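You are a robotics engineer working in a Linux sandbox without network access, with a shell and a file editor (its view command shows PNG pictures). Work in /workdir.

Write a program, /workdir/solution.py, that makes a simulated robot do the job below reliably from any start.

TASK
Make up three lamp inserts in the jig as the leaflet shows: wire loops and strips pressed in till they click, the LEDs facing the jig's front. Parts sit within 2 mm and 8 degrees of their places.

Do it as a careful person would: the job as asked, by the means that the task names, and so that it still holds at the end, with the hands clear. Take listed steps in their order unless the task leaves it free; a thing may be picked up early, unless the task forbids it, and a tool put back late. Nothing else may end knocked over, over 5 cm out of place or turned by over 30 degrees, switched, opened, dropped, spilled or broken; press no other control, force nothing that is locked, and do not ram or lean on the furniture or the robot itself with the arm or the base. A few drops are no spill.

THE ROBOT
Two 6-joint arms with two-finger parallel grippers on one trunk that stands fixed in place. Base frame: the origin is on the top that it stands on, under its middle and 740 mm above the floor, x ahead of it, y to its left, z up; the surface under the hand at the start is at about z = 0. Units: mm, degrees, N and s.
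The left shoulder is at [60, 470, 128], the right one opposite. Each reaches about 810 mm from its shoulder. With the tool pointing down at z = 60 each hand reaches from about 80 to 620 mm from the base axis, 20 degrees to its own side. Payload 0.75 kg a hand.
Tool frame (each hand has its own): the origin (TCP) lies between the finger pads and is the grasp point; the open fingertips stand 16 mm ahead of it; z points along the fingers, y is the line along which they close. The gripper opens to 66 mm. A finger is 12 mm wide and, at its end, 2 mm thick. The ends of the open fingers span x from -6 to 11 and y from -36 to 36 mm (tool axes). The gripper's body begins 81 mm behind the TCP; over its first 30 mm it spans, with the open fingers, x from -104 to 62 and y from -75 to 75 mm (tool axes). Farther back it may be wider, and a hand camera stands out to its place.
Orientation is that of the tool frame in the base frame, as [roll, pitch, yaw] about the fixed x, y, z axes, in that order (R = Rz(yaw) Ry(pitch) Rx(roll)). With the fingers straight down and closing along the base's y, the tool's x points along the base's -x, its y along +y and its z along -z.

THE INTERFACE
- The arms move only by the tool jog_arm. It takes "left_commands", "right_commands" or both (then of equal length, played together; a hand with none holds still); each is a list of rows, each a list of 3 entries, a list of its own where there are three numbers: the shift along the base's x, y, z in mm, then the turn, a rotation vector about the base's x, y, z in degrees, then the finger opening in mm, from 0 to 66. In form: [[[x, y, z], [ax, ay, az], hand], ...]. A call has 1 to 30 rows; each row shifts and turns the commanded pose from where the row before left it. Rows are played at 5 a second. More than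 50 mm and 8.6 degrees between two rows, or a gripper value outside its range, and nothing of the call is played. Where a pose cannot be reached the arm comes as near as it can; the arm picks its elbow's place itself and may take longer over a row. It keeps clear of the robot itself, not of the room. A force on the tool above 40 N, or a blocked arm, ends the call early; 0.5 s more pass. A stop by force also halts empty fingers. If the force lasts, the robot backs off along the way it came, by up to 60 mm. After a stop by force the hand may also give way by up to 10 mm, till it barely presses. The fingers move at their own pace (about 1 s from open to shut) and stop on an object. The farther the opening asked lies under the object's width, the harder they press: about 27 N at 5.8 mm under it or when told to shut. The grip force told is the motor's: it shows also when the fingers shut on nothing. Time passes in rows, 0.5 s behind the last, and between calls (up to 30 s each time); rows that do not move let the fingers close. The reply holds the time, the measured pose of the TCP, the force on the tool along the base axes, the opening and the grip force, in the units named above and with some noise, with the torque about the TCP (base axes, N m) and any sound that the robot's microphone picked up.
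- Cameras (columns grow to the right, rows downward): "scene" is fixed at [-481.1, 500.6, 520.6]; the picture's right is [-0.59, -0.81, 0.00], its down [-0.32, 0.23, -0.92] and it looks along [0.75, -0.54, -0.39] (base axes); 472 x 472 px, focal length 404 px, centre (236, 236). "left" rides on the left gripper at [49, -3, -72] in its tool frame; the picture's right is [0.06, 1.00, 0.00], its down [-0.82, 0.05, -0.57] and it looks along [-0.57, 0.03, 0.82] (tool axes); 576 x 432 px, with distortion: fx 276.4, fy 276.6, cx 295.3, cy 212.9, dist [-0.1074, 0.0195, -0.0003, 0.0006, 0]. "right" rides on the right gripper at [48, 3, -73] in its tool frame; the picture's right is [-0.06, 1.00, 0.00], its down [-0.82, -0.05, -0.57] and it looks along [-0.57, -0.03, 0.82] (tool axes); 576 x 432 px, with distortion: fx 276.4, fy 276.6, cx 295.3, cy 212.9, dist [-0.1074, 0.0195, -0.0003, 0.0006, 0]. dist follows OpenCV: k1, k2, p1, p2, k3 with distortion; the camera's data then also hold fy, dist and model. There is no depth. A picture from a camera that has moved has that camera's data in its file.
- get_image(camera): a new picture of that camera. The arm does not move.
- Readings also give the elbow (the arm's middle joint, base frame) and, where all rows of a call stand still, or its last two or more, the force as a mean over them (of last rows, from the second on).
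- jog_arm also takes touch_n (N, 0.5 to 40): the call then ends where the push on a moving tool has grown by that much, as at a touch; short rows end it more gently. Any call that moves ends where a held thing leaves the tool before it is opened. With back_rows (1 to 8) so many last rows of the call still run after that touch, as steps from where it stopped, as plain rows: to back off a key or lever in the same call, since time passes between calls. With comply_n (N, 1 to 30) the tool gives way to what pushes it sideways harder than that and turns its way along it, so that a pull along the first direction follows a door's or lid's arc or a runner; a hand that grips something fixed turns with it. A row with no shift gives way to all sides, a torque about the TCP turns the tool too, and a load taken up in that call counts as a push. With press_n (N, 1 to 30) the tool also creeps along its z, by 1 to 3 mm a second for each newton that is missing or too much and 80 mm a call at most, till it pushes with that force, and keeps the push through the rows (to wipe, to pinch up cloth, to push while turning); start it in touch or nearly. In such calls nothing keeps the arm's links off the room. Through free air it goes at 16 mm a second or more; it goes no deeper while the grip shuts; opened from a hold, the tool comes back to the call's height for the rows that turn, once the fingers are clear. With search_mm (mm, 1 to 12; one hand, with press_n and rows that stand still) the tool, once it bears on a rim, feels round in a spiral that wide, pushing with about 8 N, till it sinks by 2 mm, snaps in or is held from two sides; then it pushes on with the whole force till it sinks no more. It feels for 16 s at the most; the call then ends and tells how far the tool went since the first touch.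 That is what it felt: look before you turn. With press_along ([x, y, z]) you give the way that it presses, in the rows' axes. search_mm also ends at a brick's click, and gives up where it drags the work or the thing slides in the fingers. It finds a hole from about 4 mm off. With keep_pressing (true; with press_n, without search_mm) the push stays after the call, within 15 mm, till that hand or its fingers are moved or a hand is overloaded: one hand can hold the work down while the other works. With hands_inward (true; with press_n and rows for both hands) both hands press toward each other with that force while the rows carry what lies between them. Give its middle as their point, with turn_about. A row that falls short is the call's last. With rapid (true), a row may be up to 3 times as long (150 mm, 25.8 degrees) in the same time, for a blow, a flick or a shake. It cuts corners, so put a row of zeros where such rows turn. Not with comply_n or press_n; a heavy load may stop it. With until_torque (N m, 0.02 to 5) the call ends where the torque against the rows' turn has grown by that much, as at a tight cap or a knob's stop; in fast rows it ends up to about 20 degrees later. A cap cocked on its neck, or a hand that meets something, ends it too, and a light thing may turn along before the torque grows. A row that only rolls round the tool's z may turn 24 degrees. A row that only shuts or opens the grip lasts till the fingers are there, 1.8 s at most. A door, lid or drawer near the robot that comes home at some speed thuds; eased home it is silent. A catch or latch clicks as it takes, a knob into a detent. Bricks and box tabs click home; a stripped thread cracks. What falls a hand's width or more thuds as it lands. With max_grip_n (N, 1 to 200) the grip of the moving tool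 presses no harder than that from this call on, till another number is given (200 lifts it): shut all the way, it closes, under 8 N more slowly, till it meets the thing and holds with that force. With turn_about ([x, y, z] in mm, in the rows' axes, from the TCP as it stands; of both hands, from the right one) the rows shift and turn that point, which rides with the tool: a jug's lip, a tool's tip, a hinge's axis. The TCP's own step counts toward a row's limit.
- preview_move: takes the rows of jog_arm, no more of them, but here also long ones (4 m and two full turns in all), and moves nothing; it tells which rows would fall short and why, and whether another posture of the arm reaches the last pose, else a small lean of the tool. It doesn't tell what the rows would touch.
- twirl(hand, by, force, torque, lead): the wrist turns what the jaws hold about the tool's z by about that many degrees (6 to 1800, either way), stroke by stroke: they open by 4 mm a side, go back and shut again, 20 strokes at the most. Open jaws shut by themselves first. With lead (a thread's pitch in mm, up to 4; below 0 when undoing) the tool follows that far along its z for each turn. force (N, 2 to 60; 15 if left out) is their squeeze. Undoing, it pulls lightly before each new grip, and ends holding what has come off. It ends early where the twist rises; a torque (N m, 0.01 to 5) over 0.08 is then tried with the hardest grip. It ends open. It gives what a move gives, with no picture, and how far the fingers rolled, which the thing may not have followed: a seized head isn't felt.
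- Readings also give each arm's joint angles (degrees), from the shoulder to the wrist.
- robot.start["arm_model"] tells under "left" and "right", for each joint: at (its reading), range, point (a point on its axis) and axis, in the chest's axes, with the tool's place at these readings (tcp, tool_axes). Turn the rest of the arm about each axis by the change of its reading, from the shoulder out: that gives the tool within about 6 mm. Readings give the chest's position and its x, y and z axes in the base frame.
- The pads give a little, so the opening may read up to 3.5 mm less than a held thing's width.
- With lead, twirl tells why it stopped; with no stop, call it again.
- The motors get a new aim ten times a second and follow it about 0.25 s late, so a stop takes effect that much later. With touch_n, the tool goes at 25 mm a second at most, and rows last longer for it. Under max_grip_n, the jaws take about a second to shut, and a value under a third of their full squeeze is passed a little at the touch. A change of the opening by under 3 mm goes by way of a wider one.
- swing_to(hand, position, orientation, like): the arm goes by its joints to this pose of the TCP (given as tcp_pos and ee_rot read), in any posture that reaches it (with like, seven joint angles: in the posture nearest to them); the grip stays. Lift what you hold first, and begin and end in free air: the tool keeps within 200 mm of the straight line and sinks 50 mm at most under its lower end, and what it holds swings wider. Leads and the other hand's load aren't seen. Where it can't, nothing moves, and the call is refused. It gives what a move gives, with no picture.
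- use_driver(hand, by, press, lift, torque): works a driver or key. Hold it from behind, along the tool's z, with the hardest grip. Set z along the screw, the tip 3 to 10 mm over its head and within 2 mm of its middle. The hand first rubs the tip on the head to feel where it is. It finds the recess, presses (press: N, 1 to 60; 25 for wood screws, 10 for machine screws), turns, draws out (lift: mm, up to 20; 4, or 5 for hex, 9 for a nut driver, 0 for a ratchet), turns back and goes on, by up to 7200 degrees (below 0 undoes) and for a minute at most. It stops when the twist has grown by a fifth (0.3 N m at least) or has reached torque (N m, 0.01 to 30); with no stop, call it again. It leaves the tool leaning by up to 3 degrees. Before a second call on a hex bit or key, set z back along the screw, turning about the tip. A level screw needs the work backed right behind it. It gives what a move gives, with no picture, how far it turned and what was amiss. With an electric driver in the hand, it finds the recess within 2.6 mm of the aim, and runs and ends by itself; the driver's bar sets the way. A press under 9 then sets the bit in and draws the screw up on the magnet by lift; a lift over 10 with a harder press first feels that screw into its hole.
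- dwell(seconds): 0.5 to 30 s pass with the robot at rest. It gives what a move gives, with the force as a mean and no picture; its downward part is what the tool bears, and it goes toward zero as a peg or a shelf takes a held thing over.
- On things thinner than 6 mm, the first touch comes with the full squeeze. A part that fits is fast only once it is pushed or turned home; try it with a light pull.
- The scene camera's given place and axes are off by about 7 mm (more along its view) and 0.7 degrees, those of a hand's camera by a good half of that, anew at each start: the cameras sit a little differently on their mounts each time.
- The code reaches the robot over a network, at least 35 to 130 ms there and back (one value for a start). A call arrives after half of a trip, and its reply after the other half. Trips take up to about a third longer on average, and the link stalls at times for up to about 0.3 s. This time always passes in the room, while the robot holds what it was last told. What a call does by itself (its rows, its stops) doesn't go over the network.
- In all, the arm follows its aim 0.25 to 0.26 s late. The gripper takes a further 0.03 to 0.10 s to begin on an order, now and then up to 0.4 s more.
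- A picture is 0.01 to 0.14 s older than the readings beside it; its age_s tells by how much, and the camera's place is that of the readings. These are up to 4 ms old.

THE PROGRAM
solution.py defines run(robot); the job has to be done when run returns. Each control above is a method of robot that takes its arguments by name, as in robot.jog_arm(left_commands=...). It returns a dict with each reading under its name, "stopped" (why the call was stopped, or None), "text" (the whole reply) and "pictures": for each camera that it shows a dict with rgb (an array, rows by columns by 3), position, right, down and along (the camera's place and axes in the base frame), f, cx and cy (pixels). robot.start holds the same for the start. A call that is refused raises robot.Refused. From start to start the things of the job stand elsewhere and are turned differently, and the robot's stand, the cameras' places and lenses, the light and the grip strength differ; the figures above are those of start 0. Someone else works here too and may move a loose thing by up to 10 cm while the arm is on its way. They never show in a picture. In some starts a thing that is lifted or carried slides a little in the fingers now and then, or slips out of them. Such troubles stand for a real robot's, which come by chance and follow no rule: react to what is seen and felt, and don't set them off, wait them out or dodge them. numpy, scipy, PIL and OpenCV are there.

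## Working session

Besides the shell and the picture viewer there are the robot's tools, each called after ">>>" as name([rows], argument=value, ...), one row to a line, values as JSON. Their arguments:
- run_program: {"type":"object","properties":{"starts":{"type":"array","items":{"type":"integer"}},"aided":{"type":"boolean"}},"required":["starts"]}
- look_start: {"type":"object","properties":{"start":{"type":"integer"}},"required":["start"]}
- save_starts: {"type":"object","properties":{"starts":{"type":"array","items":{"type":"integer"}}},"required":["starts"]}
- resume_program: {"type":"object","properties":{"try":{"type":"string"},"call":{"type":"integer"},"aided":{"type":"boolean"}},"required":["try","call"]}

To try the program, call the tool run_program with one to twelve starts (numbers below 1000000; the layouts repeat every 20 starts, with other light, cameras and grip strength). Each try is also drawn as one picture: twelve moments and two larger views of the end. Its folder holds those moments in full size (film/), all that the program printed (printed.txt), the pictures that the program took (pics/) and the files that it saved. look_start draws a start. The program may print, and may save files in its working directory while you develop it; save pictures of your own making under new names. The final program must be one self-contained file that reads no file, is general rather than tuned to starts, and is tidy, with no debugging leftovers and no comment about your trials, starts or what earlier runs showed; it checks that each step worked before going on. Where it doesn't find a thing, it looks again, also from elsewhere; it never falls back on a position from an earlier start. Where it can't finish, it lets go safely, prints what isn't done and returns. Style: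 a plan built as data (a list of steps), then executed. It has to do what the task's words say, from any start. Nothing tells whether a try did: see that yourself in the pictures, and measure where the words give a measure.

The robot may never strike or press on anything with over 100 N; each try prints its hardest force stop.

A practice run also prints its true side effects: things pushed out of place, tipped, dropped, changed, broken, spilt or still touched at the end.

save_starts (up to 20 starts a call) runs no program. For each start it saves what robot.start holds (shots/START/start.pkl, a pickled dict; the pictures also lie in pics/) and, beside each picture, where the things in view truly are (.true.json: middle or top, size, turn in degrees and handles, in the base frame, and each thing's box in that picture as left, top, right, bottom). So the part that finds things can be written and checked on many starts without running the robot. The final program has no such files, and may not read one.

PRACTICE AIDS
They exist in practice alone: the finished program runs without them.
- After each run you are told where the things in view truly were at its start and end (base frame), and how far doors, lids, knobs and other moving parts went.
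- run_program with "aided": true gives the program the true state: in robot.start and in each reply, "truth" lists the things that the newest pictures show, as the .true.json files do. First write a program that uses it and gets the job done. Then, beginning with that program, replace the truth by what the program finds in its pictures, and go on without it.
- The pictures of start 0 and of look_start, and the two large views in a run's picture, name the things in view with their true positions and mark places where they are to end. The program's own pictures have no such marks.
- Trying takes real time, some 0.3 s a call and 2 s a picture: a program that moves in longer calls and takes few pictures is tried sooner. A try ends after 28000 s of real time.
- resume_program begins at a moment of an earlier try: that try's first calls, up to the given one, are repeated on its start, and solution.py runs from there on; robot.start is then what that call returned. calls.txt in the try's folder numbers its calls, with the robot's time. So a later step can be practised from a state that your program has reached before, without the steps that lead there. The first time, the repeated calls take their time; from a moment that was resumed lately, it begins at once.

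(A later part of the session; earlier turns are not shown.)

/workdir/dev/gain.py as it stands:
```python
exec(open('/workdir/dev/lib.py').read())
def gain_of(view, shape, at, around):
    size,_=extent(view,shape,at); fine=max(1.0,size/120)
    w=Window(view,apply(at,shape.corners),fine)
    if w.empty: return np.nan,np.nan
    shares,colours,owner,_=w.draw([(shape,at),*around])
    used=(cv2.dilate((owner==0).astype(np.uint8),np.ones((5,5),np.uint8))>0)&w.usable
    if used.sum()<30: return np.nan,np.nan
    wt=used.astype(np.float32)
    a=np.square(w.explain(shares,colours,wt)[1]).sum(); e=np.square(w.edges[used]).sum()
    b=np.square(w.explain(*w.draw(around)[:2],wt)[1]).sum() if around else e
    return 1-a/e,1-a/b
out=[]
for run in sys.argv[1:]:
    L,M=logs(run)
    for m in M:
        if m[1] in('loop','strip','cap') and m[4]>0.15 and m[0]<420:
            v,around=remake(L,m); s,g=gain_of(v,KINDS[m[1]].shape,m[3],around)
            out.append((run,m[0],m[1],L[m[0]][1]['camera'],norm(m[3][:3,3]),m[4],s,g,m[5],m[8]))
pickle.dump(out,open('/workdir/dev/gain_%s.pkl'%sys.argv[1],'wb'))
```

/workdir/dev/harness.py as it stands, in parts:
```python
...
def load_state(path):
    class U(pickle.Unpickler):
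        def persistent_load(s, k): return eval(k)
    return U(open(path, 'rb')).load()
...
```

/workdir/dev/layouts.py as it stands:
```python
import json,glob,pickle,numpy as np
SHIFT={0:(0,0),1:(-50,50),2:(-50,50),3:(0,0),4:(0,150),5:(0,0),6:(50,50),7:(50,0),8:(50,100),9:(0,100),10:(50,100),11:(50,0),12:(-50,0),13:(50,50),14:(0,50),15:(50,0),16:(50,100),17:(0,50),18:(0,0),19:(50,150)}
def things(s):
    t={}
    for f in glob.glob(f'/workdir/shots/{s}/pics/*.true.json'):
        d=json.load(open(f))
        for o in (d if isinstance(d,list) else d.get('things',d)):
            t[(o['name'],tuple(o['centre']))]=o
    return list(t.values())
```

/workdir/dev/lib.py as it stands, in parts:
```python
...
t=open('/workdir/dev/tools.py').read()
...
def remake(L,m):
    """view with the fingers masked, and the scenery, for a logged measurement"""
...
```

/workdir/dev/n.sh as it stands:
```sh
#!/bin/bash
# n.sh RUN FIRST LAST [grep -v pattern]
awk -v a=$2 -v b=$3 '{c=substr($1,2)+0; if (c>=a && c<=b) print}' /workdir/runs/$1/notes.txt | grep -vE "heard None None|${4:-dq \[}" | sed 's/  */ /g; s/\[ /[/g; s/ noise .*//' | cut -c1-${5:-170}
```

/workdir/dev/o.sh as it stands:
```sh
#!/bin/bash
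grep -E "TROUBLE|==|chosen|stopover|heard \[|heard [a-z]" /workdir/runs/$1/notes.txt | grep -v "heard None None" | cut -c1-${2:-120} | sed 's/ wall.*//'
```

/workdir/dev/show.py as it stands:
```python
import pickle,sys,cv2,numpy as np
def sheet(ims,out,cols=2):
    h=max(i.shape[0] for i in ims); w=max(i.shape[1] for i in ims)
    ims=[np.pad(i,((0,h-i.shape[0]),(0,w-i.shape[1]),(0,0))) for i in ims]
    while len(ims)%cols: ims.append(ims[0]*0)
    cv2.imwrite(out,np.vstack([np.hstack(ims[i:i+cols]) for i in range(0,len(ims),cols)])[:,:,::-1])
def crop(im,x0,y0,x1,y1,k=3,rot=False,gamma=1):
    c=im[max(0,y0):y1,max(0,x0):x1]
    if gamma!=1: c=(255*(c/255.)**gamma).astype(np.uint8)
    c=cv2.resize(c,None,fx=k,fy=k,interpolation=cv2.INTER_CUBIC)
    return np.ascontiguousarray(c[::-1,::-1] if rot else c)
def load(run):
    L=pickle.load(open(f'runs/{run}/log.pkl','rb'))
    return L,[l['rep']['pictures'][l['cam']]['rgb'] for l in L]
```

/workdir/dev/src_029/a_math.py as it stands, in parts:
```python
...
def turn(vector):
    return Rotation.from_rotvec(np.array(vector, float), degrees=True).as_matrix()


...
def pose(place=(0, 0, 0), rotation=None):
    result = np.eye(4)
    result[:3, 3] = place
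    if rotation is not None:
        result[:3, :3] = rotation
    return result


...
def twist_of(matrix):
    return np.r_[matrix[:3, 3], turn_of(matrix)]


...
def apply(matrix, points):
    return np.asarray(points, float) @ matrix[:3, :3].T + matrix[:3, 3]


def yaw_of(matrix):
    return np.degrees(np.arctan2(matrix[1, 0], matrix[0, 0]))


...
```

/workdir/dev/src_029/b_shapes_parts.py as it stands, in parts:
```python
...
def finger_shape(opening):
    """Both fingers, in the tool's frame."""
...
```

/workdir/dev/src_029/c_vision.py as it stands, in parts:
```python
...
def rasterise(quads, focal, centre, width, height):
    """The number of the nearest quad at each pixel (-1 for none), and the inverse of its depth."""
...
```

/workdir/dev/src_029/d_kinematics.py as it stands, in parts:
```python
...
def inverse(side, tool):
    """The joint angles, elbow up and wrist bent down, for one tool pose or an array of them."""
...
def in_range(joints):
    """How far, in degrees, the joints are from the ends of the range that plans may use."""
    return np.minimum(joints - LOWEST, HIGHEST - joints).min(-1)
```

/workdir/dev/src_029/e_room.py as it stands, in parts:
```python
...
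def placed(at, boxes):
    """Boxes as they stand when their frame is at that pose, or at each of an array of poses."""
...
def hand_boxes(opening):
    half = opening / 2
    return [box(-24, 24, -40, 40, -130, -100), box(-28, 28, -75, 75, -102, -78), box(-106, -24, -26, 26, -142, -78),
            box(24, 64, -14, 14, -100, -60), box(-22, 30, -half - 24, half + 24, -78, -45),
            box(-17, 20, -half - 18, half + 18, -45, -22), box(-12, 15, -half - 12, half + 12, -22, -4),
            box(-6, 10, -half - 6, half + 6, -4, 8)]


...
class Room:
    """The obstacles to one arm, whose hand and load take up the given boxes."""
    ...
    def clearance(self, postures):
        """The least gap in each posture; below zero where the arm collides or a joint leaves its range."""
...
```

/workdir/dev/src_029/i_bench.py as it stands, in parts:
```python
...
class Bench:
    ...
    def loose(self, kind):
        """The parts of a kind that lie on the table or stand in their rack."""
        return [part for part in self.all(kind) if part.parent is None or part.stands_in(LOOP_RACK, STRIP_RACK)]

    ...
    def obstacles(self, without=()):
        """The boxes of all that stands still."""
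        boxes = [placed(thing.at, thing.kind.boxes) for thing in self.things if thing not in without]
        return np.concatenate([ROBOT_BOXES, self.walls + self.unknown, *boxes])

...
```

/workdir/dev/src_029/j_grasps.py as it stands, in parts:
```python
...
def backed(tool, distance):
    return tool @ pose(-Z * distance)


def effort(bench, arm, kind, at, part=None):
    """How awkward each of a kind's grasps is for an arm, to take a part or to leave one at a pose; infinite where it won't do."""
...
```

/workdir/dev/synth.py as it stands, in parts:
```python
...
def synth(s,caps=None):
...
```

```bash
cd /workdir && python3 - <<'EOF'
s=open('dev/gain.py').read()
s=s.replace("""            v,around=remake(L,m); s,g""","""            v,around=remake(L,m)
            if m[8]>60 and m[1]!='cap':
                own=[k for k in M if k[0]==m[0]+1 and k[1]==m[1] and k[8]<3]
                if own:
                    k=own[0]; tool=m[2]@inv(k[2])@inv(k[7])
                    hid=rasterise(apply(tool,finger_shape(k[8]).quads),v.f,v.centre,*v.size)[0]>=0
                    v.usable=v.usable&(cv2.dilate(hid.astype(np.uint8),np.ones((5,5),np.uint8))==0)
            s,g""")
s=s.replace("m[1] in('loop','strip','cap')","m[1] in('loop','strip')").replace("m[5],m[8]))","m[5],m[8],np.sqrt(np.diag(m[6]))[:3],twist_of(inv(m[2])@m[3])[:3]))")
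open('dev/gain.py','w').write(s)
EOF
export OMP_NUM_THREADS=1
(python3 dev/gain.py 029_start41 029_start42 029_start43 029_start44 029_start46 029_start48 &
python3 dev/gain.py 029_start50 029_start49 029_start51 029_start52 029_start54 029_start59; wait)
python3 - <<'EOF'
import pickle,numpy as np
np.set_printoptions(precision=2,suppress=True,linewidth=200)
o=pickle.load(open('/workdir/dev/gain_029_start41.pkl','rb'))+pickle.load(open('/workdir/dev/gain_029_start50.pkl','rb'))
good=[r for r in o if r[0][-2:] in('42','43','44','46','48','49','51','59') and r[8]]
for kind in('loop','strip'):
  for name,f in(('watcher',lambda r:r[9]>60),):
    a=np.array([(r[5],r[6],r[7]) for r in good if r[2]==kind and f(r)])
    if len(a): print(kind,name,len(a),'score',np.nanpercentile(a[:,0],[0,2,10,50,90]),'re',np.nanpercentile(a[:,1],[0,2,10,50,90]),'gain',np.nanpercentile(a[:,2],[0,2,10,50,90]))
for r in sorted([r for r in good if r[2]=='loop' and r[9]>60],key=lambda r:r[7])[:14]: print(r[0],r[1],r[3],round(r[4]),np.array(r[5:8]),r[10],r[11])
print()
for run,a,b in(('029_start41',100,140),('029_start50',217,280)):
  for r in o:
    if r[0]==run and a<=r[1]<=b and r[2]=='loop' and r[9]>60: print(r[1],r[3],round(r[4]),np.array(r[5:8]),r[8],r[10],r[11])
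EOF
```

```text
loop watcher 78 score [0.32 0.33 0.42 0.62 0.82] re [0.34 0.35 0.44 0.66 0.85] gain [-0.    0.11  0.32  0.53  0.74]
strip watcher 49 score [0.36 0.38 0.45 0.6  0.74] re [0.37 0.4  0.44 0.61 0.75] gain [0.36 0.37 0.42 0.59 0.75]
029_start42 222 left 198 [ 0.57  0.57 -0.  ] [0.81 1.16 1.38] [-0.04  0.19  0.12]
029_start42 217 left 191 [0.63 0.58 0.08] [3.65 3.57 4.37] [ 0.39  0.12 -0.74]
029_start43 139 left 200 [0.61 0.62 0.14] [0.63 0.79 0.91] [-0.34  0.16  0.73]
029_start44 239 left 161 [0.33 0.35 0.17] [0.64 0.81 0.96] [ 0.01  0.27 -0.02]
029_start48 255 left 199 [0.65 0.7  0.23] [0.9  1.18 1.31] [ 0.1   0.16 -0.04]
029_start49 262 left 195 [0.6  0.64 0.31] [0.76 1.23 1.43] [-0.27  0.69  0.79]
029_start48 281 left 196 [0.51 0.56 0.31] [0.95 1.14 1.34] [-0.23  0.12  1.61]
029_start42 166 left 199 [0.58 0.59 0.32] [0.63 0.79 0.96] [-0.09 -0.02  0.21]
029_start43 191 left 162 [0.47 0.5  0.32] [0.71 0.81 0.91] [ 0.02 -0.12  0.03]
029_start48 277 left 190 [0.32 0.34 0.34] [3.44 3.37 3.98] [ 2.77  6.9  -2.74]
029_start48 223 left 154 [0.34 0.34 0.34] [4.83 4.22 6.22] [3.   1.85 7.52]
029_start48 227 left 163 [0.44 0.51 0.37] [0.94 1.03 1.38] [ 0.41  1.23 -0.31]
029_start51 230 left 237 [0.47 0.54 0.37] [0.73 0.86 0.9 ] [ 0.1  -0.3  -0.05]
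029_start48 250 left 171 [0.34 0.38 0.38] [3.33 3.38 4.08] [-3.55 -2.4  10.57]

105 left 149 [0.46 0.46 0.46] True [7.93 8.47 9.51] [ 0.75 -2.41 18.75]
114 left 160 [0.42 0.4  0.4 ] True [5.37 3.4  3.27] [ 0.12  2.59 -0.29]
123 left 157 [0.47 0.47 0.47] True [5.71 3.42 3.42] [-1.13  0.44  0.39]
131 left 157 [0.54 0.53 0.53] True [5.93 3.45 3.38] [-2.88  1.09  0.52]
139 left 155 [0.5  0.52 0.52] True [6.14 3.51 3.42] [ 1.39 -0.09 -0.52]
227 left 174 [0.52 0.57 0.57] True [3.32 3.41 3.98] [ 3.35 11.22  0.82]
231 left 197 [0.64 0.68 0.16] True [0.83 1.1  1.16] [-0.09 -0.48 -0.24]
```

```bash
cd /workdir && dev/o.sh 029_start54 130 | head -24; grep -h " front " runs/029_start*/notes.txt | awk '{print $3}' | sort -n | tr '\n' ' '; echo; grep -E " cap [0-9]" runs/029_start54/notes.txt | head; dev/n.sh 029_start54 40 75 "dq \[|step|settled" 190 | head -50
```

```text
[0] == 0 find the jig, the racks and the leaflet
[18] == 1 cap in the right ring
[18] chosen cap 0.29 left [122.85 175.62   0.  ] 6.36 0.24
[46] == 2 cap in the left ring
[46] chosen cap 0.68 left [98.22  8.86 -0.  ] 6.36 0.56
[48] TROUBLE the cap isn't seen where it was
[48] == 2 cap in the left ring
[51] stopover 5.56 right [ 50.37 -61.35   0.  ] [128. 128.   0.] [-11.16   0.    20.53 173.87  -0.    46.59]
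[70] chosen cap 0.27 left [128.76 129.37   0.  ] 6.36 0.24
[97] == 3 cap in the middle ring
[97] stopover 20.28 left [545.21 243.34   0.  ] [128. 176.   0.] [-10.77   2.29  30.46  13.08 124.46  -6.81]
[99] TROUBLE the cap's tab is on its other side
[99] == 3 cap in the middle ring
[99] chosen cap inf left [545.27 243.33  -0.  ] 6.36 5.04
[99] TROUBLE no hand can take the cap there
[99] == 3 cap in the middle ring
[99] chosen cap inf left [545.27 243.33  -0.  ] 6.36 5.04
[99] TROUBLE no hand can take the cap there
[99] == 3 cap in the middle ring
[99] chosen cap inf left [545.27 243.33  -0.  ] 6.36 5.04
[99] TROUBLE no hand can take the cap there
[99] == 3 cap in the middle ring
[99] chosen cap inf left [545.27 243.33  -0.  ] 6.36 5.04
[99] TROUBLE no hand can take the cap there
-0.08 -0.03 -0.02 -0.01 -0.01 -0.00 0.00 0.01 0.01 0.02 0.02 0.02 0.02 0.03 0.03 0.03 0.03 0.03 0.03 0.03 0.03 0.03 0.03 0.03 0.03 0.03 0.04 0.04 0.04 0.04 0.04 0.04 0.04 0.04 0.04 0.04 0.04 0.04 0.04 0.04 0.04 0.04 0.04 0.04 0.04 0.05 0.05 0.05 0.05 0.05 0.05 0.05 0.05 0.05 0.05 0.05 0.05 0.05 0.05 0.05 0.05 0.05 0.05 0.05 0.06 0.06 0.06 0.06 0.06 0.06 0.06 0.06 0.06 0.06 0.06 0.06 0.06 0.06 0.06 0.07 0.07 0.07 0.07 0.07 0.07 0.07 0.07 0.08 0.08 0.08 0.08 0.08 0.08 0.09 0.09 0.09 0.09 5 5 5 5 5 5 5 5 5 5 5 5 5 5 5 5 5 5 5 7 7 7 7 7 7 7 7 7 7 7 7 7 7 7 7 7 7 7 7 7 7 7 7 7 9 9 9 9 9 9 9 9 9 9 9 9 9 9 9 9 9 
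[18] cap 0.92 0.78 [123.36 175.72   1.07] 57.50
[18] cap 0.80 0.84 [98.19  9.23 -0.44] 110.56
[18] cap 0.77 0.30 [584.56 370.01   1.08] -91.28
[18] cap 0.64 0.42 [543.66 243.73   4.47] -73.88
[18] cap 0.59 0.32 [525.86 377.26   4.05] -90.35
[18] cap 0.63 0.83 [543.37 243.82   2.25] -72.85
[18] chosen cap 0.29 left [122.85 175.62   0.  ] 6.36 0.24
[46] chosen cap 0.68 left [98.22  8.86 -0.  ] 6.36 0.56
[51] cap 0.66 0.82 [ 50.44 -61.09   0.63] 109.82
[70] chosen cap 0.27 left [128.76 129.37   0.  ] 6.36 0.24
[40] press 3 [0.42 -1.11 -1.55 -1.47 -0.01 -0.26] False [0.3, 4.0, 1.5]
[41] press 3 [0.41 -0.89 -0.84 -1.4 0. -0.37] False [-1.9, 3.6, 6.0]
[42] press 3 [0.29 -0.45 -0.74 -1.31 0.04 -0.37] False [-0.2, 2.8, 7.0]
[43] eased [0.08 -0.29 -0.83 -1.24 0.04 -0.68] False [2.9, -7.9, 3.9]
[46] see ring True 0.75 inn [0.3 -0.23 -0.39 -0.21 -0.11 0.18] prior [0.47 0.52 0.72 0.35 0.38 0.37]
[46] see cap True 0.71 inn [-0.03 -0.19 0.76 -0.05 0.35 0.82] prior [0.44 0.49 0.7 1.04 1.05 2.03]
[46] seated False True [-0.03 0.04 0.19 -0.01 0.23 0.72]
[46] == 2 cap in the left ring wall 126
[46] chosen cap 0.68 left [98.22 8.86 -0. ] 6.36 0.56
[48] see cap False -0.72 inn [-3.26 -9.66 -1.2 -1.59 0.15 -1.47] prior [3.65 3.21 2.82 0.61 0.75 1.57]
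[48] see cap False -0.64 inn [-13.8 -14.38 4.77 -1.27 3.85 0.9 ] prior [4.6 4.12 3.8 3.08 3.13 6.22]
[48] TROUBLE the cap isn't seen where it was
[48] == 2 cap in the left ring wall 133
[49] vantage 280.00 65.00 4.74 0.00 180.00 25.00 [30.] [-83.72 7.88 89.86 0. 82.25 6.28]
[51] see jig True 0.90 inn [0.3 -0.02 0.39 -0.07 -0.39 -0.32] prior [5.29 6.33 4.46 0.95 0.79 1.01]
[51] cap 0.66 0.82 [50.44 -61.09 0.63] 109.82
[51] stopover 5.56 right [50.37 -61.35 0. ] [128. 128. 0.] [-11.16 0. 20.53 173.87 -0. 46.59]
[53] see cap True 0.81 inn [0.52 1.1 -1.57 -0.22 0.34 -0.54] prior [7.4 7.63 6.59 1.6 1.28 2.28]
[53] front 0.07 0.07
[55] see cap True 0.78 inn [0.1 -0.41 -0.14 -0.13 -0.26 0.06] prior [0.54 0.53 0.93 0.5 0.32 0.5 ]
[55] front 0.07 0.15
[57] shut 25.40 32.90 [-0.17 -0.03 0.6 -0.08 -0.08 -0.28]
[61] see cap True 0.74 inn [-0.4 0.04 0.12 -0.05 0.06 -0.11] prior [0.71 0.21 0.69 0.61 1.5 0.61]
[62] press 0 [-0.38 -0.5 -6.65 -0.04 0.12 0.15] False [0.2, 2.4, 3.1]
[63] press 0 [-0.16 -0.18 -2.06 0.1 0.04 -0.03] False [-2.1, -8.0, 1.1]
[64] press 0 [-1.04 -0.64 -0.11 0.04 0.22 -0. ] False [-2.1, -8.4, 2.8]
[65] press 0 [-0.75 -1.51 -0.08 -0.19 0.16 -0. ] False [-2.2, -7.6, 3.5]
[66] press 3 [-0.81 -1.92 0.03 -0.38 0.41 -0.28] False [0.4, 1.7, 9.5]
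[67] eased [-0.87 -1.66 -0.08 -0.27 0.74 -0.48] False [0.7, 1.9, 3.6]
[70] see cap True 0.81 inn [-0.15 0.43 0.32 -0.07 0.01 0.08] prior [4.68 4.37 3.84 0.72 0.7 3.16]
[70] chosen cap 0.27 left [128.76 129.37 0. ] 6.36 0.24
[73] see cap True 0.77 inn [0.12 -0.49 -0.14 0.03 0.23 0.17] prior [4.66 4.27 2.94 0.69 0.82 1.33]
```

```bash
cd /workdir && cat src/d_kinematics.py src/e_room.py; cat dev/synth.py; ls runs/029_start54 runs/029_start54/film | head -40
```

```text
# ---------------------------------------------------------------- the arms' geometry

SHOULDER = {"left": np.array([60.0, 470.0, 128.0]), "right": np.array([60.0, -470.0, 128.0])}
ELBOW, FOREARM, HAND = np.array([59.55, 0.0, 300.0]), 300.0, 199.74
LOWEST, HIGHEST = np.array([-150, -95, 24, -165, 12, -168.0]), np.array([150, 66, 168, 165, 122, 168.0])


def about(axis, degrees):
    """Turns about one axis (0, 1 or 2) by an array of angles."""
    angle, first, second = np.radians(degrees), (axis + 1) % 3, (axis + 2) % 3
    result = np.zeros(np.shape(angle) + (4, 4))
    result[..., axis, axis] = result[..., 3, 3] = 1
    result[..., first, first] = result[..., second, second] = np.cos(angle)
    result[..., second, first], result[..., first, second] = np.sin(angle), -np.sin(angle)
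    return result


def links(side, joints):
    """The frames of the six links, the last one at the TCP, for one posture or an array of them."""
    frame, frames = pose(SHOULDER[side]), []
    for n, (step, axis) in enumerate(zip((0 * Z, 0 * Z, ELBOW, FOREARM * Z, 0 * Z, HAND * Z), (2, 1, 1, 2, 1, 2))):
        frame = frame @ pose(step) @ about(axis, np.asarray(joints)[..., n])
        frames.append(frame)
    return frames


def forward(side, joints):
    return links(side, joints)[-1]


def inverse(side, tool):
    """The joint angles, elbow up and wrist bent down, for one tool pose or an array of them."""
    wrist = tool[..., :3, 3] - HAND * tool[..., :3, 2] - SHOULDER[side]
    upper, crook = norm(ELBOW), np.arctan2(ELBOW[0], ELBOW[2])
    bend = np.arccos(np.clip((np.square(wrist).sum(-1) - upper ** 2 - FOREARM ** 2) / (2 * upper * FOREARM), -1, 1))
    lift = np.arctan2(np.hypot(wrist[..., 0], wrist[..., 1]), wrist[..., 2])
    lift = lift - np.arctan2(FOREARM * np.sin(bend), upper + FOREARM * np.cos(bend))
    arm = np.degrees([np.arctan2(wrist[..., 1], wrist[..., 0]), lift - crook, bend + crook])
    rest = np.swapaxes(about(2, arm[0]) @ about(1, arm[1] + arm[2]), -1, -2)[..., :3, :3] @ tool[..., :3, :3]
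    hand = np.degrees([np.arctan2(rest[..., 1, 2], rest[..., 0, 2]), np.arccos(np.clip(rest[..., 2, 2], -1, 1)),
                       np.arctan2(rest[..., 2, 1], -rest[..., 2, 0])])
    return np.moveaxis(np.concatenate([arm, hand]), 0, -1)


def jacobian(side, joints, point=(0, 0, 0)):
    """The shift (mm) and turn (degrees) of a point of the tool, along the base's axes, for one degree of each joint."""
    frames = links(side, joints)
    axes = np.array([frame[:3, axis] for frame, axis in zip(frames, (2, 1, 1, 2, 1, 2))])
    levers = apply(frames[-1], point) - np.array([frame[:3, 3] for frame in frames])
    return np.hstack([np.radians(np.cross(axes, levers)), axes]).T


def in_range(joints):
    """How far, in degrees, the joints are from the ends of the range that plans may use."""
    return np.minimum(joints - LOWEST, HIGHEST - joints).min(-1)


# ---------------------------------------------------------------- room to move

def box(x0, x1, y0, y1, z0, z1):
    """A box is the pose of its middle, with its half sizes in the last row."""
    result = pose(((x0 + x1) / 2, (y0 + y1) / 2, (z0 + z1) / 2))
    result[3, :3] = (x1 - x0) / 2, (y1 - y0) / 2, (z1 - z0) / 2
    return result


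def placed(at, boxes):
    """Boxes as they stand when their frame is at that pose, or at each of an array of poses."""
    boxes = np.reshape(boxes, (-1, 4, 4))
    frames = boxes.copy()
    frames[:, 3, :3] = 0
    result = at[..., None, :, :] @ frames
    result[..., 3, :3] = boxes[:, 3, :3]
    return result


def gaps(first, second):
    """The widest gap along any separating axis between each box of one array and its partner in the other."""
    back = np.swapaxes(first[:, :3, :3], 1, 2)
    r, t = back @ second[:, :3, :3], back @ (second[:, :3, 3:] - first[:, :3, 3:])
    size, a, b = np.abs(r), first[:, 3, :3, None], second[:, 3:, :3]
    faces = np.maximum((np.abs(t) - a - (size * b).sum(2, keepdims=True)).max((1, 2)),
                       (np.abs((r * t).sum(1)) - b[:, 0] - (size * a).sum(1)).max(1))
    i, j = [1, 2, 0], [2, 0, 1]
    edges = (np.abs(t[:, j] * r[:, i] - t[:, i] * r[:, j]) - a[:, i] * size[:, j] - a[:, j] * size[:, i]
             - b[..., i] * size[..., j] - b[..., j] * size[..., i])
    sines = np.sqrt(np.maximum(1 - r * r, 1e-4))
    return np.maximum(faces, np.where(sines > 0.05, edges / sines, -np.inf).max((1, 2)))


def nearest(first, second, limit):
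    """The least gap, up to a limit, between two sets of boxes, for each of several scenes."""
    def span(boxes):
        return (np.abs(boxes[..., :3, :3]) * boxes[..., 3:, :3]).sum(-1)

    apart = np.abs(first[:, :, None, :3, 3] - second[:, None, :, :3, 3]) - span(first)[:, :, None] - span(second)[:, None]
    scene, one, other = np.nonzero(apart.max(-1) < limit)
    result = np.full(len(first), float(limit))
    np.minimum.at(result, scene, gaps(first[scene, one], second[scene % len(second), other]))
    return result


def hand_boxes(opening):
    half = opening / 2
    return [box(-24, 24, -40, 40, -130, -100), box(-28, 28, -75, 75, -102, -78), box(-106, -24, -26, 26, -142, -78),
            box(24, 64, -14, 14, -100, -60), box(-22, 30, -half - 24, half + 24, -78, -45),
            box(-17, 20, -half - 18, half + 18, -45, -22), box(-12, 15, -half - 12, half + 12, -22, -4),
            box(-6, 10, -half - 6, half + 6, -4, 8)]


ARM_BOXES = {1: [box(-22, 22, -24, 24, 110, 270), box(-22, 88, -50, 50, 262, 326)],
             2: [box(-24, 24, -50, 50, -25, 60), box(-16, 16, -24, 24, 60, 150), box(-19, 19, -42, 42, 150, 200)],
             3: [box(-22, 22, -38, 38, -100, 20)],
             4: [box(-36, 24, -32, 32, 0, 70)]}
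ROBOT_BOXES = np.concatenate(
    [[box(-48, 48, -48, 48, 0, 70)], placed(pose((0, 0, 95), turn(Y * -18.5)), box(-30, 30, -30, 30, -40, 900))]
    + [placed(flat(x, y, 0, yaw), [box(-113, 113, -47, 47, 0, 80), box(-68, 68, -30, 30, 0, 90), box(-48, 48, -25, 25, 0, 175)])
       for x, y, _ in SHOULDER.values() for yaw in (0, 45, 90, 135)]
    + [placed(flat(x, y), box(-300, -90, -80, 80, 0, 75)) for x, y, _ in SHOULDER.values()])
SWEEP = np.array([9.0, 9.0, 8.0, 5.0, 6.0, 4.0])


def between(path, step=12.0):
    """Postures along a path of joint angles, so close that no point of the arm goes much over a step between two."""
    path = np.asarray(path, float)
    gone = np.r_[0, np.cumsum(np.linalg.norm(np.diff(path, axis=0) * SWEEP, axis=1) + 1e-9)]
    marks = np.union1d(gone, np.arange(0, gone[-1], step))
    return np.stack([np.interp(marks, gone, angles) for angles in path.T], 1)


class Room:
    """The obstacles to one arm, whose hand and load take up the given boxes."""
    AMPLE = 30.0

    def __init__(self, side, obstacles, hand):
        self.side, self.obstacles, self.hand = side, np.asarray(obstacles)[None], hand

    def clearance(self, postures):
        """The least gap in each posture; below zero where the arm collides or a joint leaves its range."""
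        postures = np.reshape(postures, (-1, 6))
        frames = links(self.side, postures)
        arm = np.concatenate([placed(frames[n], boxes) for n, boxes in ARM_BOXES.items()], 1)
        hand = placed(frames[5], self.hand)
        room = nearest(np.concatenate([arm, hand], 1), self.obstacles, self.AMPLE)
        own = nearest(hand[:, 1:], arm[:, :-1], 15.0) * self.AMPLE / 15.0
        margin = in_range(postures)
        return np.minimum(np.minimum(room, own), np.where(margin < 0, 4 * margin, self.AMPLE))

    def route(self, start, goal):
        """A path of postures with as much clearance as can be found, or None."""
        ends, chance = np.array([start, goal]), np.random.default_rng(0)
        at_ends = self.clearance(ends)
        for wanted, gain, tries in ((24, 0.12, 150), (14, 0.04, 400), (7, 0.0, 1500)):
            def free(postures):
                away = np.linalg.norm((postures[:, None] - ends) * SWEEP, axis=2)
                needed = at_ends - 2 + np.maximum(gain * away, np.minimum(0.15 * away, 6 - at_ends))
                return self.clearance(postures) >= np.minimum(needed.min(1), wanted)

            path = grow(start, goal, free, chance, tries)
            if path is not None:
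                return shorten(path, free, chance)
        return None


def grow(start, goal, free, chance, tries):
    """Grows a random tree from each end until they meet."""
    def extend(tree, target, reach):
        postures, parents = tree
        nearest_one = int(np.argmin(np.linalg.norm((np.array(postures) - target) * SWEEP, axis=1)))
        line = between([postures[nearest_one], target])[1:]
        good = int(np.cumprod(free(line[:reach])).sum())
        if good:
            postures.append(line[good - 1])
            parents.append(nearest_one)
        return good == len(line), good > 0

    def back(tree):
        node, path = len(tree[0]) - 1, []
        while node >= 0:
            path.append(tree[0][node])
            node = tree[1][node]
        return path

    if free(between([start, goal])).all():
        return [start, goal]
    trees = [([start], [-1]), ([goal], [-1])]
    for attempt in range(tries):
        mine, other = trees[attempt % 2], trees[1 - attempt % 2]
        middle = mine[0][chance.integers(len(mine[0]))] if attempt % 4 < 2 else start + (goal - start) * chance.random()
        target = np.clip(middle + chance.normal(size=6) * (20, 25, 25, 25, 25, 35), LOWEST, HIGHEST)
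        if extend(mine, target, 20)[1] and extend(other, mine[0][-1], None)[0]:
            return back(trees[0])[::-1] + back(trees[1])[1:]
    return None


def shorten(path, free, chance):
    """Cuts corners of a path, in all joints or in some."""
    for attempt in range(60):
        path = between(path, 60.0)
        first, last = np.sort(chance.choice(len(path), 2, replace=False))
        part = path[first:last + 1]
        line = np.linspace(part[0], part[-1], len(part))
        cut = line[[0, -1]] if attempt % 2 else np.where(chance.random(6) < 0.5, line, part)
        if free(between(cut)).all():
            path = np.concatenate([path[:first], cut, path[last + 1:]])
        bends = np.linalg.norm(np.diff(np.diff(path, axis=0) / (1e-9 + np.linalg.norm(
            np.diff(path, axis=0), axis=1, keepdims=True)), axis=0), axis=1)
        path = path[np.r_[True, bends > 1e-3, True]]
    return path
class Fake:
    def __init__(s,st): s.start=st
_START=pickle.load(open('/workdir/shots/0/start.pkl','rb'))
def synth(s,caps=None):
    global BENCH
    b=BENCH=Bench(Fake(_START)); d=np.array(SHIFT[s],float); T=things(s)
    for a in b.arms.values(): a.note(inverse(a.side,aloft(a.side,*RESTS[a.side])))
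    for (kind,parts,seats,sig),xy in zip(FIXTURES,((269.5,0),(265,-274),(367,290))):
        f=b.add(kind,flat(*(d+xy),12),STANDING)
        for seat in seats: b.add(parts,seat,sig,f)
    l=[o for o in T if o['name']=='insert leaflet']; c,y=(np.array(l[0]['centre'][:2]),l[0]['yaw']+90) if l else (d+(510,-60),0)
    b.add(LEAFLET,flat(*c,0,y)@pose((-101,0,0)),STANDING)
    C=[(o['centre'][0],o['centre'][1],o['yaw']) for o in T if o['name']=='switch cap']+{14:[(551,240,-66),(127,178,57)],9:[(149,154,16)]}.get(s,[])
    for x,y,w in caps or C[:3]: b.add(CAP,flat(x,y,0,w)@pose((-2.2,0,0)),STANDING)
    b.walls=[box(-900,1200,618+d[1],1200,0,900),box(695+d[0],1200,-1200,1200,0,900)]
    b.unknown=list(placed(b.all(LOOP_RACK)[0].at,NEXT_WORKPLACE))
    return b
runs/029_start54:
calls.txt
film
film.png
log.pkl
notes.txt
pics
printed.txt
solution.py
state1.pkl
state10.pkl
state12.pkl
state2.pkl
state3.pkl
state4.pkl
state5.pkl
state8.pkl
state9.pkl

runs/029_start54/film:
00_0s.png
01_17s.png
02_52s.png
03_71s.png
04_89s.png
05_129s.png
06_154s.png
07_231s.png
08_272s.png
09_319s.png
10_406s.png
11_458s.png
```

```bash
cd /workdir && cat > dev/hard.py <<'EOF'
exec(open('/workdir/dev/lib.py').read())
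class R: pass
REC=None
b,_,_=load_state(sys.argv[1]); BENCH=b
cap=b.loose(CAP)[0]; print(cap.at[:3,3],yaw_of(cap.at),[(t.kind.name,t.at[:3,3].round(),round(yaw_of(t.at))) for t in b.things if t.kind in(LEAFLET,STRIP,JIG)],b.walls[1][:3,3]-b.walls[1][3,:3])
for arm in b.arms.values():
    G=HANDLING[CAP].grasps; rows=[]
    for g in G:
        tool=cap.at@g.coming; J=inverse(arm.side,np.array([tool,pose(Z*30)@tool,backed(tool,STANDOFF)]))
        m=in_range(J).min()
        if m>-15:
            obs=[(t.kind.name,placed(t.at,t.kind.boxes)) for t in b.things if t is not cap and len(t.kind.boxes)]+[('wall',np.array(b.walls)),('table',np.array([TABLE]))]
            gs=[(Room(arm.side,o,hand_boxes(g.opening)).clearance(np.clip(J,LOWEST,HIGHEST)).min(),n) for n,o in obs]
            rows.append((min(gs),m,g.width,g.skew,twist_of(cap.at@g.coming)[3:],(tool[:3,2]),J[0]))
    for r in sorted(rows,key=lambda r:-min(r[0][0],r[1]+3))[:12]: print(arm.side,round(r[0][0],1),r[0][1],round(r[1],1),r[2],r[3],r[5],r[6].round())
EOF
OMP_NUM_THREADS=1 python3 dev/hard.py runs/029_start54/state3.pkl
```

```text
[545.21 243.34   0.  ] -72.87271756192806 [('jig', array([266.,  51.,  12.]), 0), ('strip', array([361., 398.,  12.]), -180), ('strip', array([361., 340.,  12.]), -180), ('strip', array([361., 282.,  12.]), -180), ('leaflet', array([400., -20.,   0.]), -2)] [  688. -1200.     0.]
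left 2.0 strip 27.5 15.18 -12 [ 0.07 -0.82 -0.57] [ -6.  38.  89. -66.  62. 117.]
left -2.0 strip 26.0 15.18 -12 [ 0.08 -0.86 -0.5 ] [ -5.  40.  89. -71.  64. 122.]
left -4.6 strip 25.1 15.18 -20 [-0.04 -0.77 -0.64] [ -7.  41.  80. -56.  67. 113.]
left -5.5 strip 28.8 15.18 -12 [ 0.07 -0.76 -0.64] [ -8.  37.  88. -60.  59. 112.]
left -5.5 table 28.3 15.18 -12 [ 0.07 -0.76 -0.64] [ -7.  38.  88. -60.  59. -67.]
left -5.7 strip 30.1 25.5 0 [ 0.26 -0.83 -0.5 ] [ -7.  36. 100. -83.  53. 127.]
left -6.9 strip 31.6 25.5 0 [ 0.24 -0.78 -0.57] [ -8.  34.  99. -76.  50. 120.]
left -7.4 strip 31.2 15.18 0 [ 0.26 -0.83 -0.5 ] [ -7.  35. 100. -82.  53. 126.]
left -7.7 strip 24.6 15.18 -20 [-0.04 -0.77 -0.64] [ -7.  41.  81. -56.  67. -66.]
left -8.5 strip 32.6 15.18 0 [ 0.24 -0.78 -0.57] [ -8.  33.  99. -75.  50. 119.]
left -8.6 table 18.9 15.18 -20 [-0.05 -0.93 -0.37] [ -3.  47.  81. -73.  76. 126.]
left -8.6 table 23.0 15.18 -12 [ 0.08 -0.92 -0.37] [ -4.  43.  90. -79.  69. 129.]
right -8.6 leaflet -12.8 6.36 -12 [-0.5  -0.04 -0.87] [  51.   74.   11.   23.  115. -128.]
right 1.9 leaflet -12.8 15.18 0 [ 0.15 -0.48 -0.87] [ 61.  74.  11. -23. 115. 128.]
right -7.5 cap -12.8 15.18 0 [ 0.19 -0.61 -0.77] [ 62.  75.  11. -32. 120. 125.]
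right -4.0 cap -12.8 15.18 0 [ 0.23 -0.73 -0.64] [ 63.  77.  11. -40. 125. 122.]
right -1.6 cap -12.8 15.18 0 [ 0.24 -0.78 -0.57] [ 64.  78.  11. -45. 127. 120.]
right 1.1 cap -12.8 15.18 0 [ 0.26 -0.83 -0.5 ] [ 64.  79.  11. -50. 129. 118.]
right -4.4 leaflet -12.8 15.18 12 [ 0.24 -0.44 -0.87] [ 62.  74.  11. -27. 110. 117.]
right 3.2 leaflet -12.8 15.18 12 [ 0.31 -0.56 -0.77] [ 63.  75.  11. -36. 114. 115.]
right 11.9 leaflet -12.8 15.18 12 [ 0.37 -0.67 -0.64] [ 65.  77.  11. -45. 118. 113.]
right 9.6 cap -12.8 15.18 12 [ 0.4  -0.72 -0.57] [ 65.  78.  11. -50. 119. 112.]
right 3.7 cap -12.8 15.18 12 [ 0.42 -0.76 -0.5 ] [ 66.  79.  11. -54. 121. 110.]
right -4.7 leaflet -12.8 15.18 20 [ 0.39 -0.51 -0.77] [ 64.  75.  11. -38. 110. 109.]
```

View /workdir/runs/029_start54/film/03_71s.png

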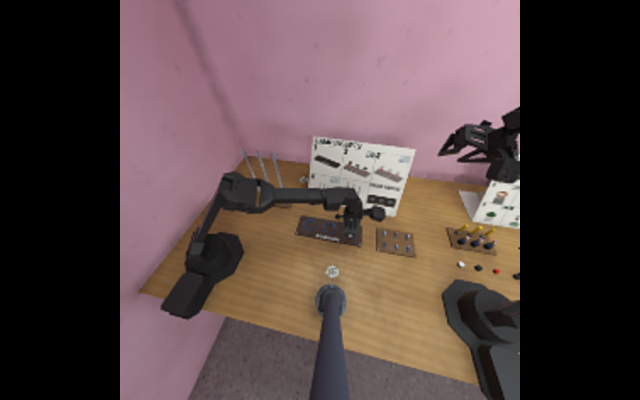

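```bash
cd /workdir && cat > dev/hard2.py <<'EOF'
exec(open('/workdir/dev/lib.py').read()); exec(open('/workdir/dev/synth.py').read())
for s in range(20):
    b=synth(s); d=np.array(SHIFT[s])
    print(s,d,[(tuple((c.at[:2,3]-d).round().astype(int).tolist()),round(min(effort(b,a,CAP,c.at,c).min() for a in b.arms.values()),1)) for c in b.all(CAP)])
b,_,_=load_state('runs/029_start54/state3.pkl'); BENCH=b
cap=b.loose(CAP)[0]; arm=b.arms['left']
obs=np.concatenate([b.obstacles([cap]),[TABLE]])
for tilt in (0,-8,8,-15,15):
  best=[]
  for head in range(0,360,4):
    tools=np.array([pose(cap.at[:3,3]+Z*(14.2+dip(lean)),turn(Z*head)@turn(Y*-lean)@turn(X*tilt)@DOWN)@pose(-TIP) for lean in range(-60,71,3)])
    J=inverse('left',np.array([tools,pose(Z*30)@tools,backed(tools,STANDOFF)]))
    g=Room('left',obs,hand_boxes(30)).clearance(J).reshape(3,-1).min(0)
    best.append((g.max(),head,range(-60,71,3)[g.argmax()]))
  print(tilt,[(round(g),h,l) for g,h,l in best if g>0])
EOF
OMP_NUM_THREADS=1 python3 dev/hard2.py
```

```text
0 [0 0] [((191, 203), np.float64(0.0)), ((95, 7), np.float64(0.0)), ((234, 391), np.float64(0.0))]
1 [-50  50] [((377, 24), np.float64(0.0)), ((143, -66), np.float64(0.0)), ((279, 273), np.float64(0.0))]
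2 [-50  50] [((448, 239), np.float64(1.3)), ((147, 257), np.float64(0.0)), ((142, 75), np.float64(0.0))]
3 [0 0] [((166, 77), np.float64(0.0)), ((158, 170), np.float64(0.0)), ((181, 260), np.float64(0.0))]
4 [  0 150] [((348, 68), np.float64(0.0)), ((241, 397), np.float64(0.0)), ((139, -26), np.float64(0.0))]
5 [0 0] [((311, 426), np.float64(0.0)), ((120, 3), np.float64(0.0)), ((118, 225), np.float64(0.0))]
6 [50 50] [((167, 116), np.float64(0.0)), ((289, 309), np.float64(0.0)), ((227, 404), np.float64(0.0))]
7 [50  0] [((290, 370), np.float64(0.0)), ((55, 269), np.float64(0.0)), ((139, 155), np.float64(0.0))]
8 [ 50 100] [((129, -31), np.float64(0.0)), ((502, 301), np.float64(0.0)), ((121, 43), np.float64(0.0))]
9 [  0 100] [((468, 333), np.float64(0.0)), ((192, 315), np.float64(0.6)), ((147, 53), np.float64(0.0))]
10 [ 50 100] [((371, 44), np.float64(0.0)), ((282, 189), np.float64(0.0)), ((389, 131), np.float64(0.0))]
11 [50  0] [((513, 250), np.float64(0.0)), ((363, 69), np.float64(0.0)), ((134, -52), np.float64(0.0))]
12 [-50   0] [((284, 408), np.float64(0.0)), ((479, 252), np.float64(0.0)), ((37, 329), np.float64(0.0))]
13 [50 50] [((379, 23), np.float64(0.0)), ((166, 201), np.float64(0.0)), ((92, 25), np.float64(0.0))]
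14 [ 0 50] [((100, -41), np.float64(0.0)), ((550, 192), np.float64(5.9)), ((126, 126), np.float64(0.0))]
15 [50  0] [((210, 234), np.float64(0.0)), ((36, 105), np.float64(0.0)), ((167, 382), np.float64(0.0))]
16 [ 50 100] [((362, 111), np.float64(0.0)), ((161, 147), np.float64(0.0)), ((277, 417), np.float64(0.0))]
17 [ 0 50] [((194, 245), np.float64(0.0)), ((132, 24), np.float64(0.0)), ((94, 291), np.float64(0.0))]
18 [0 0] [((374, 26), np.float64(0.0)), ((128, 203), np.float64(0.0)), ((67, 108), np.float64(0.0))]
19 [ 50 150] [((131, 105), np.float64(0.0)), ((246, 222), np.float64(0.0)), ((165, 270), np.float64(0.0))]
0 [(0, 272, 54), (4, 276, 57), (4, 280, 60), (1, 284, 60)]
-8 [(2, 284, 54), (4, 288, 57), (3, 292, 60)]
8 [(2, 264, 54), (4, 268, 57), (3, 272, 60)]
-15 [(1, 292, 54), (5, 296, 57), (3, 300, 57)]
15 [(3, 256, 54), (5, 260, 57), (3, 264, 57)]
```

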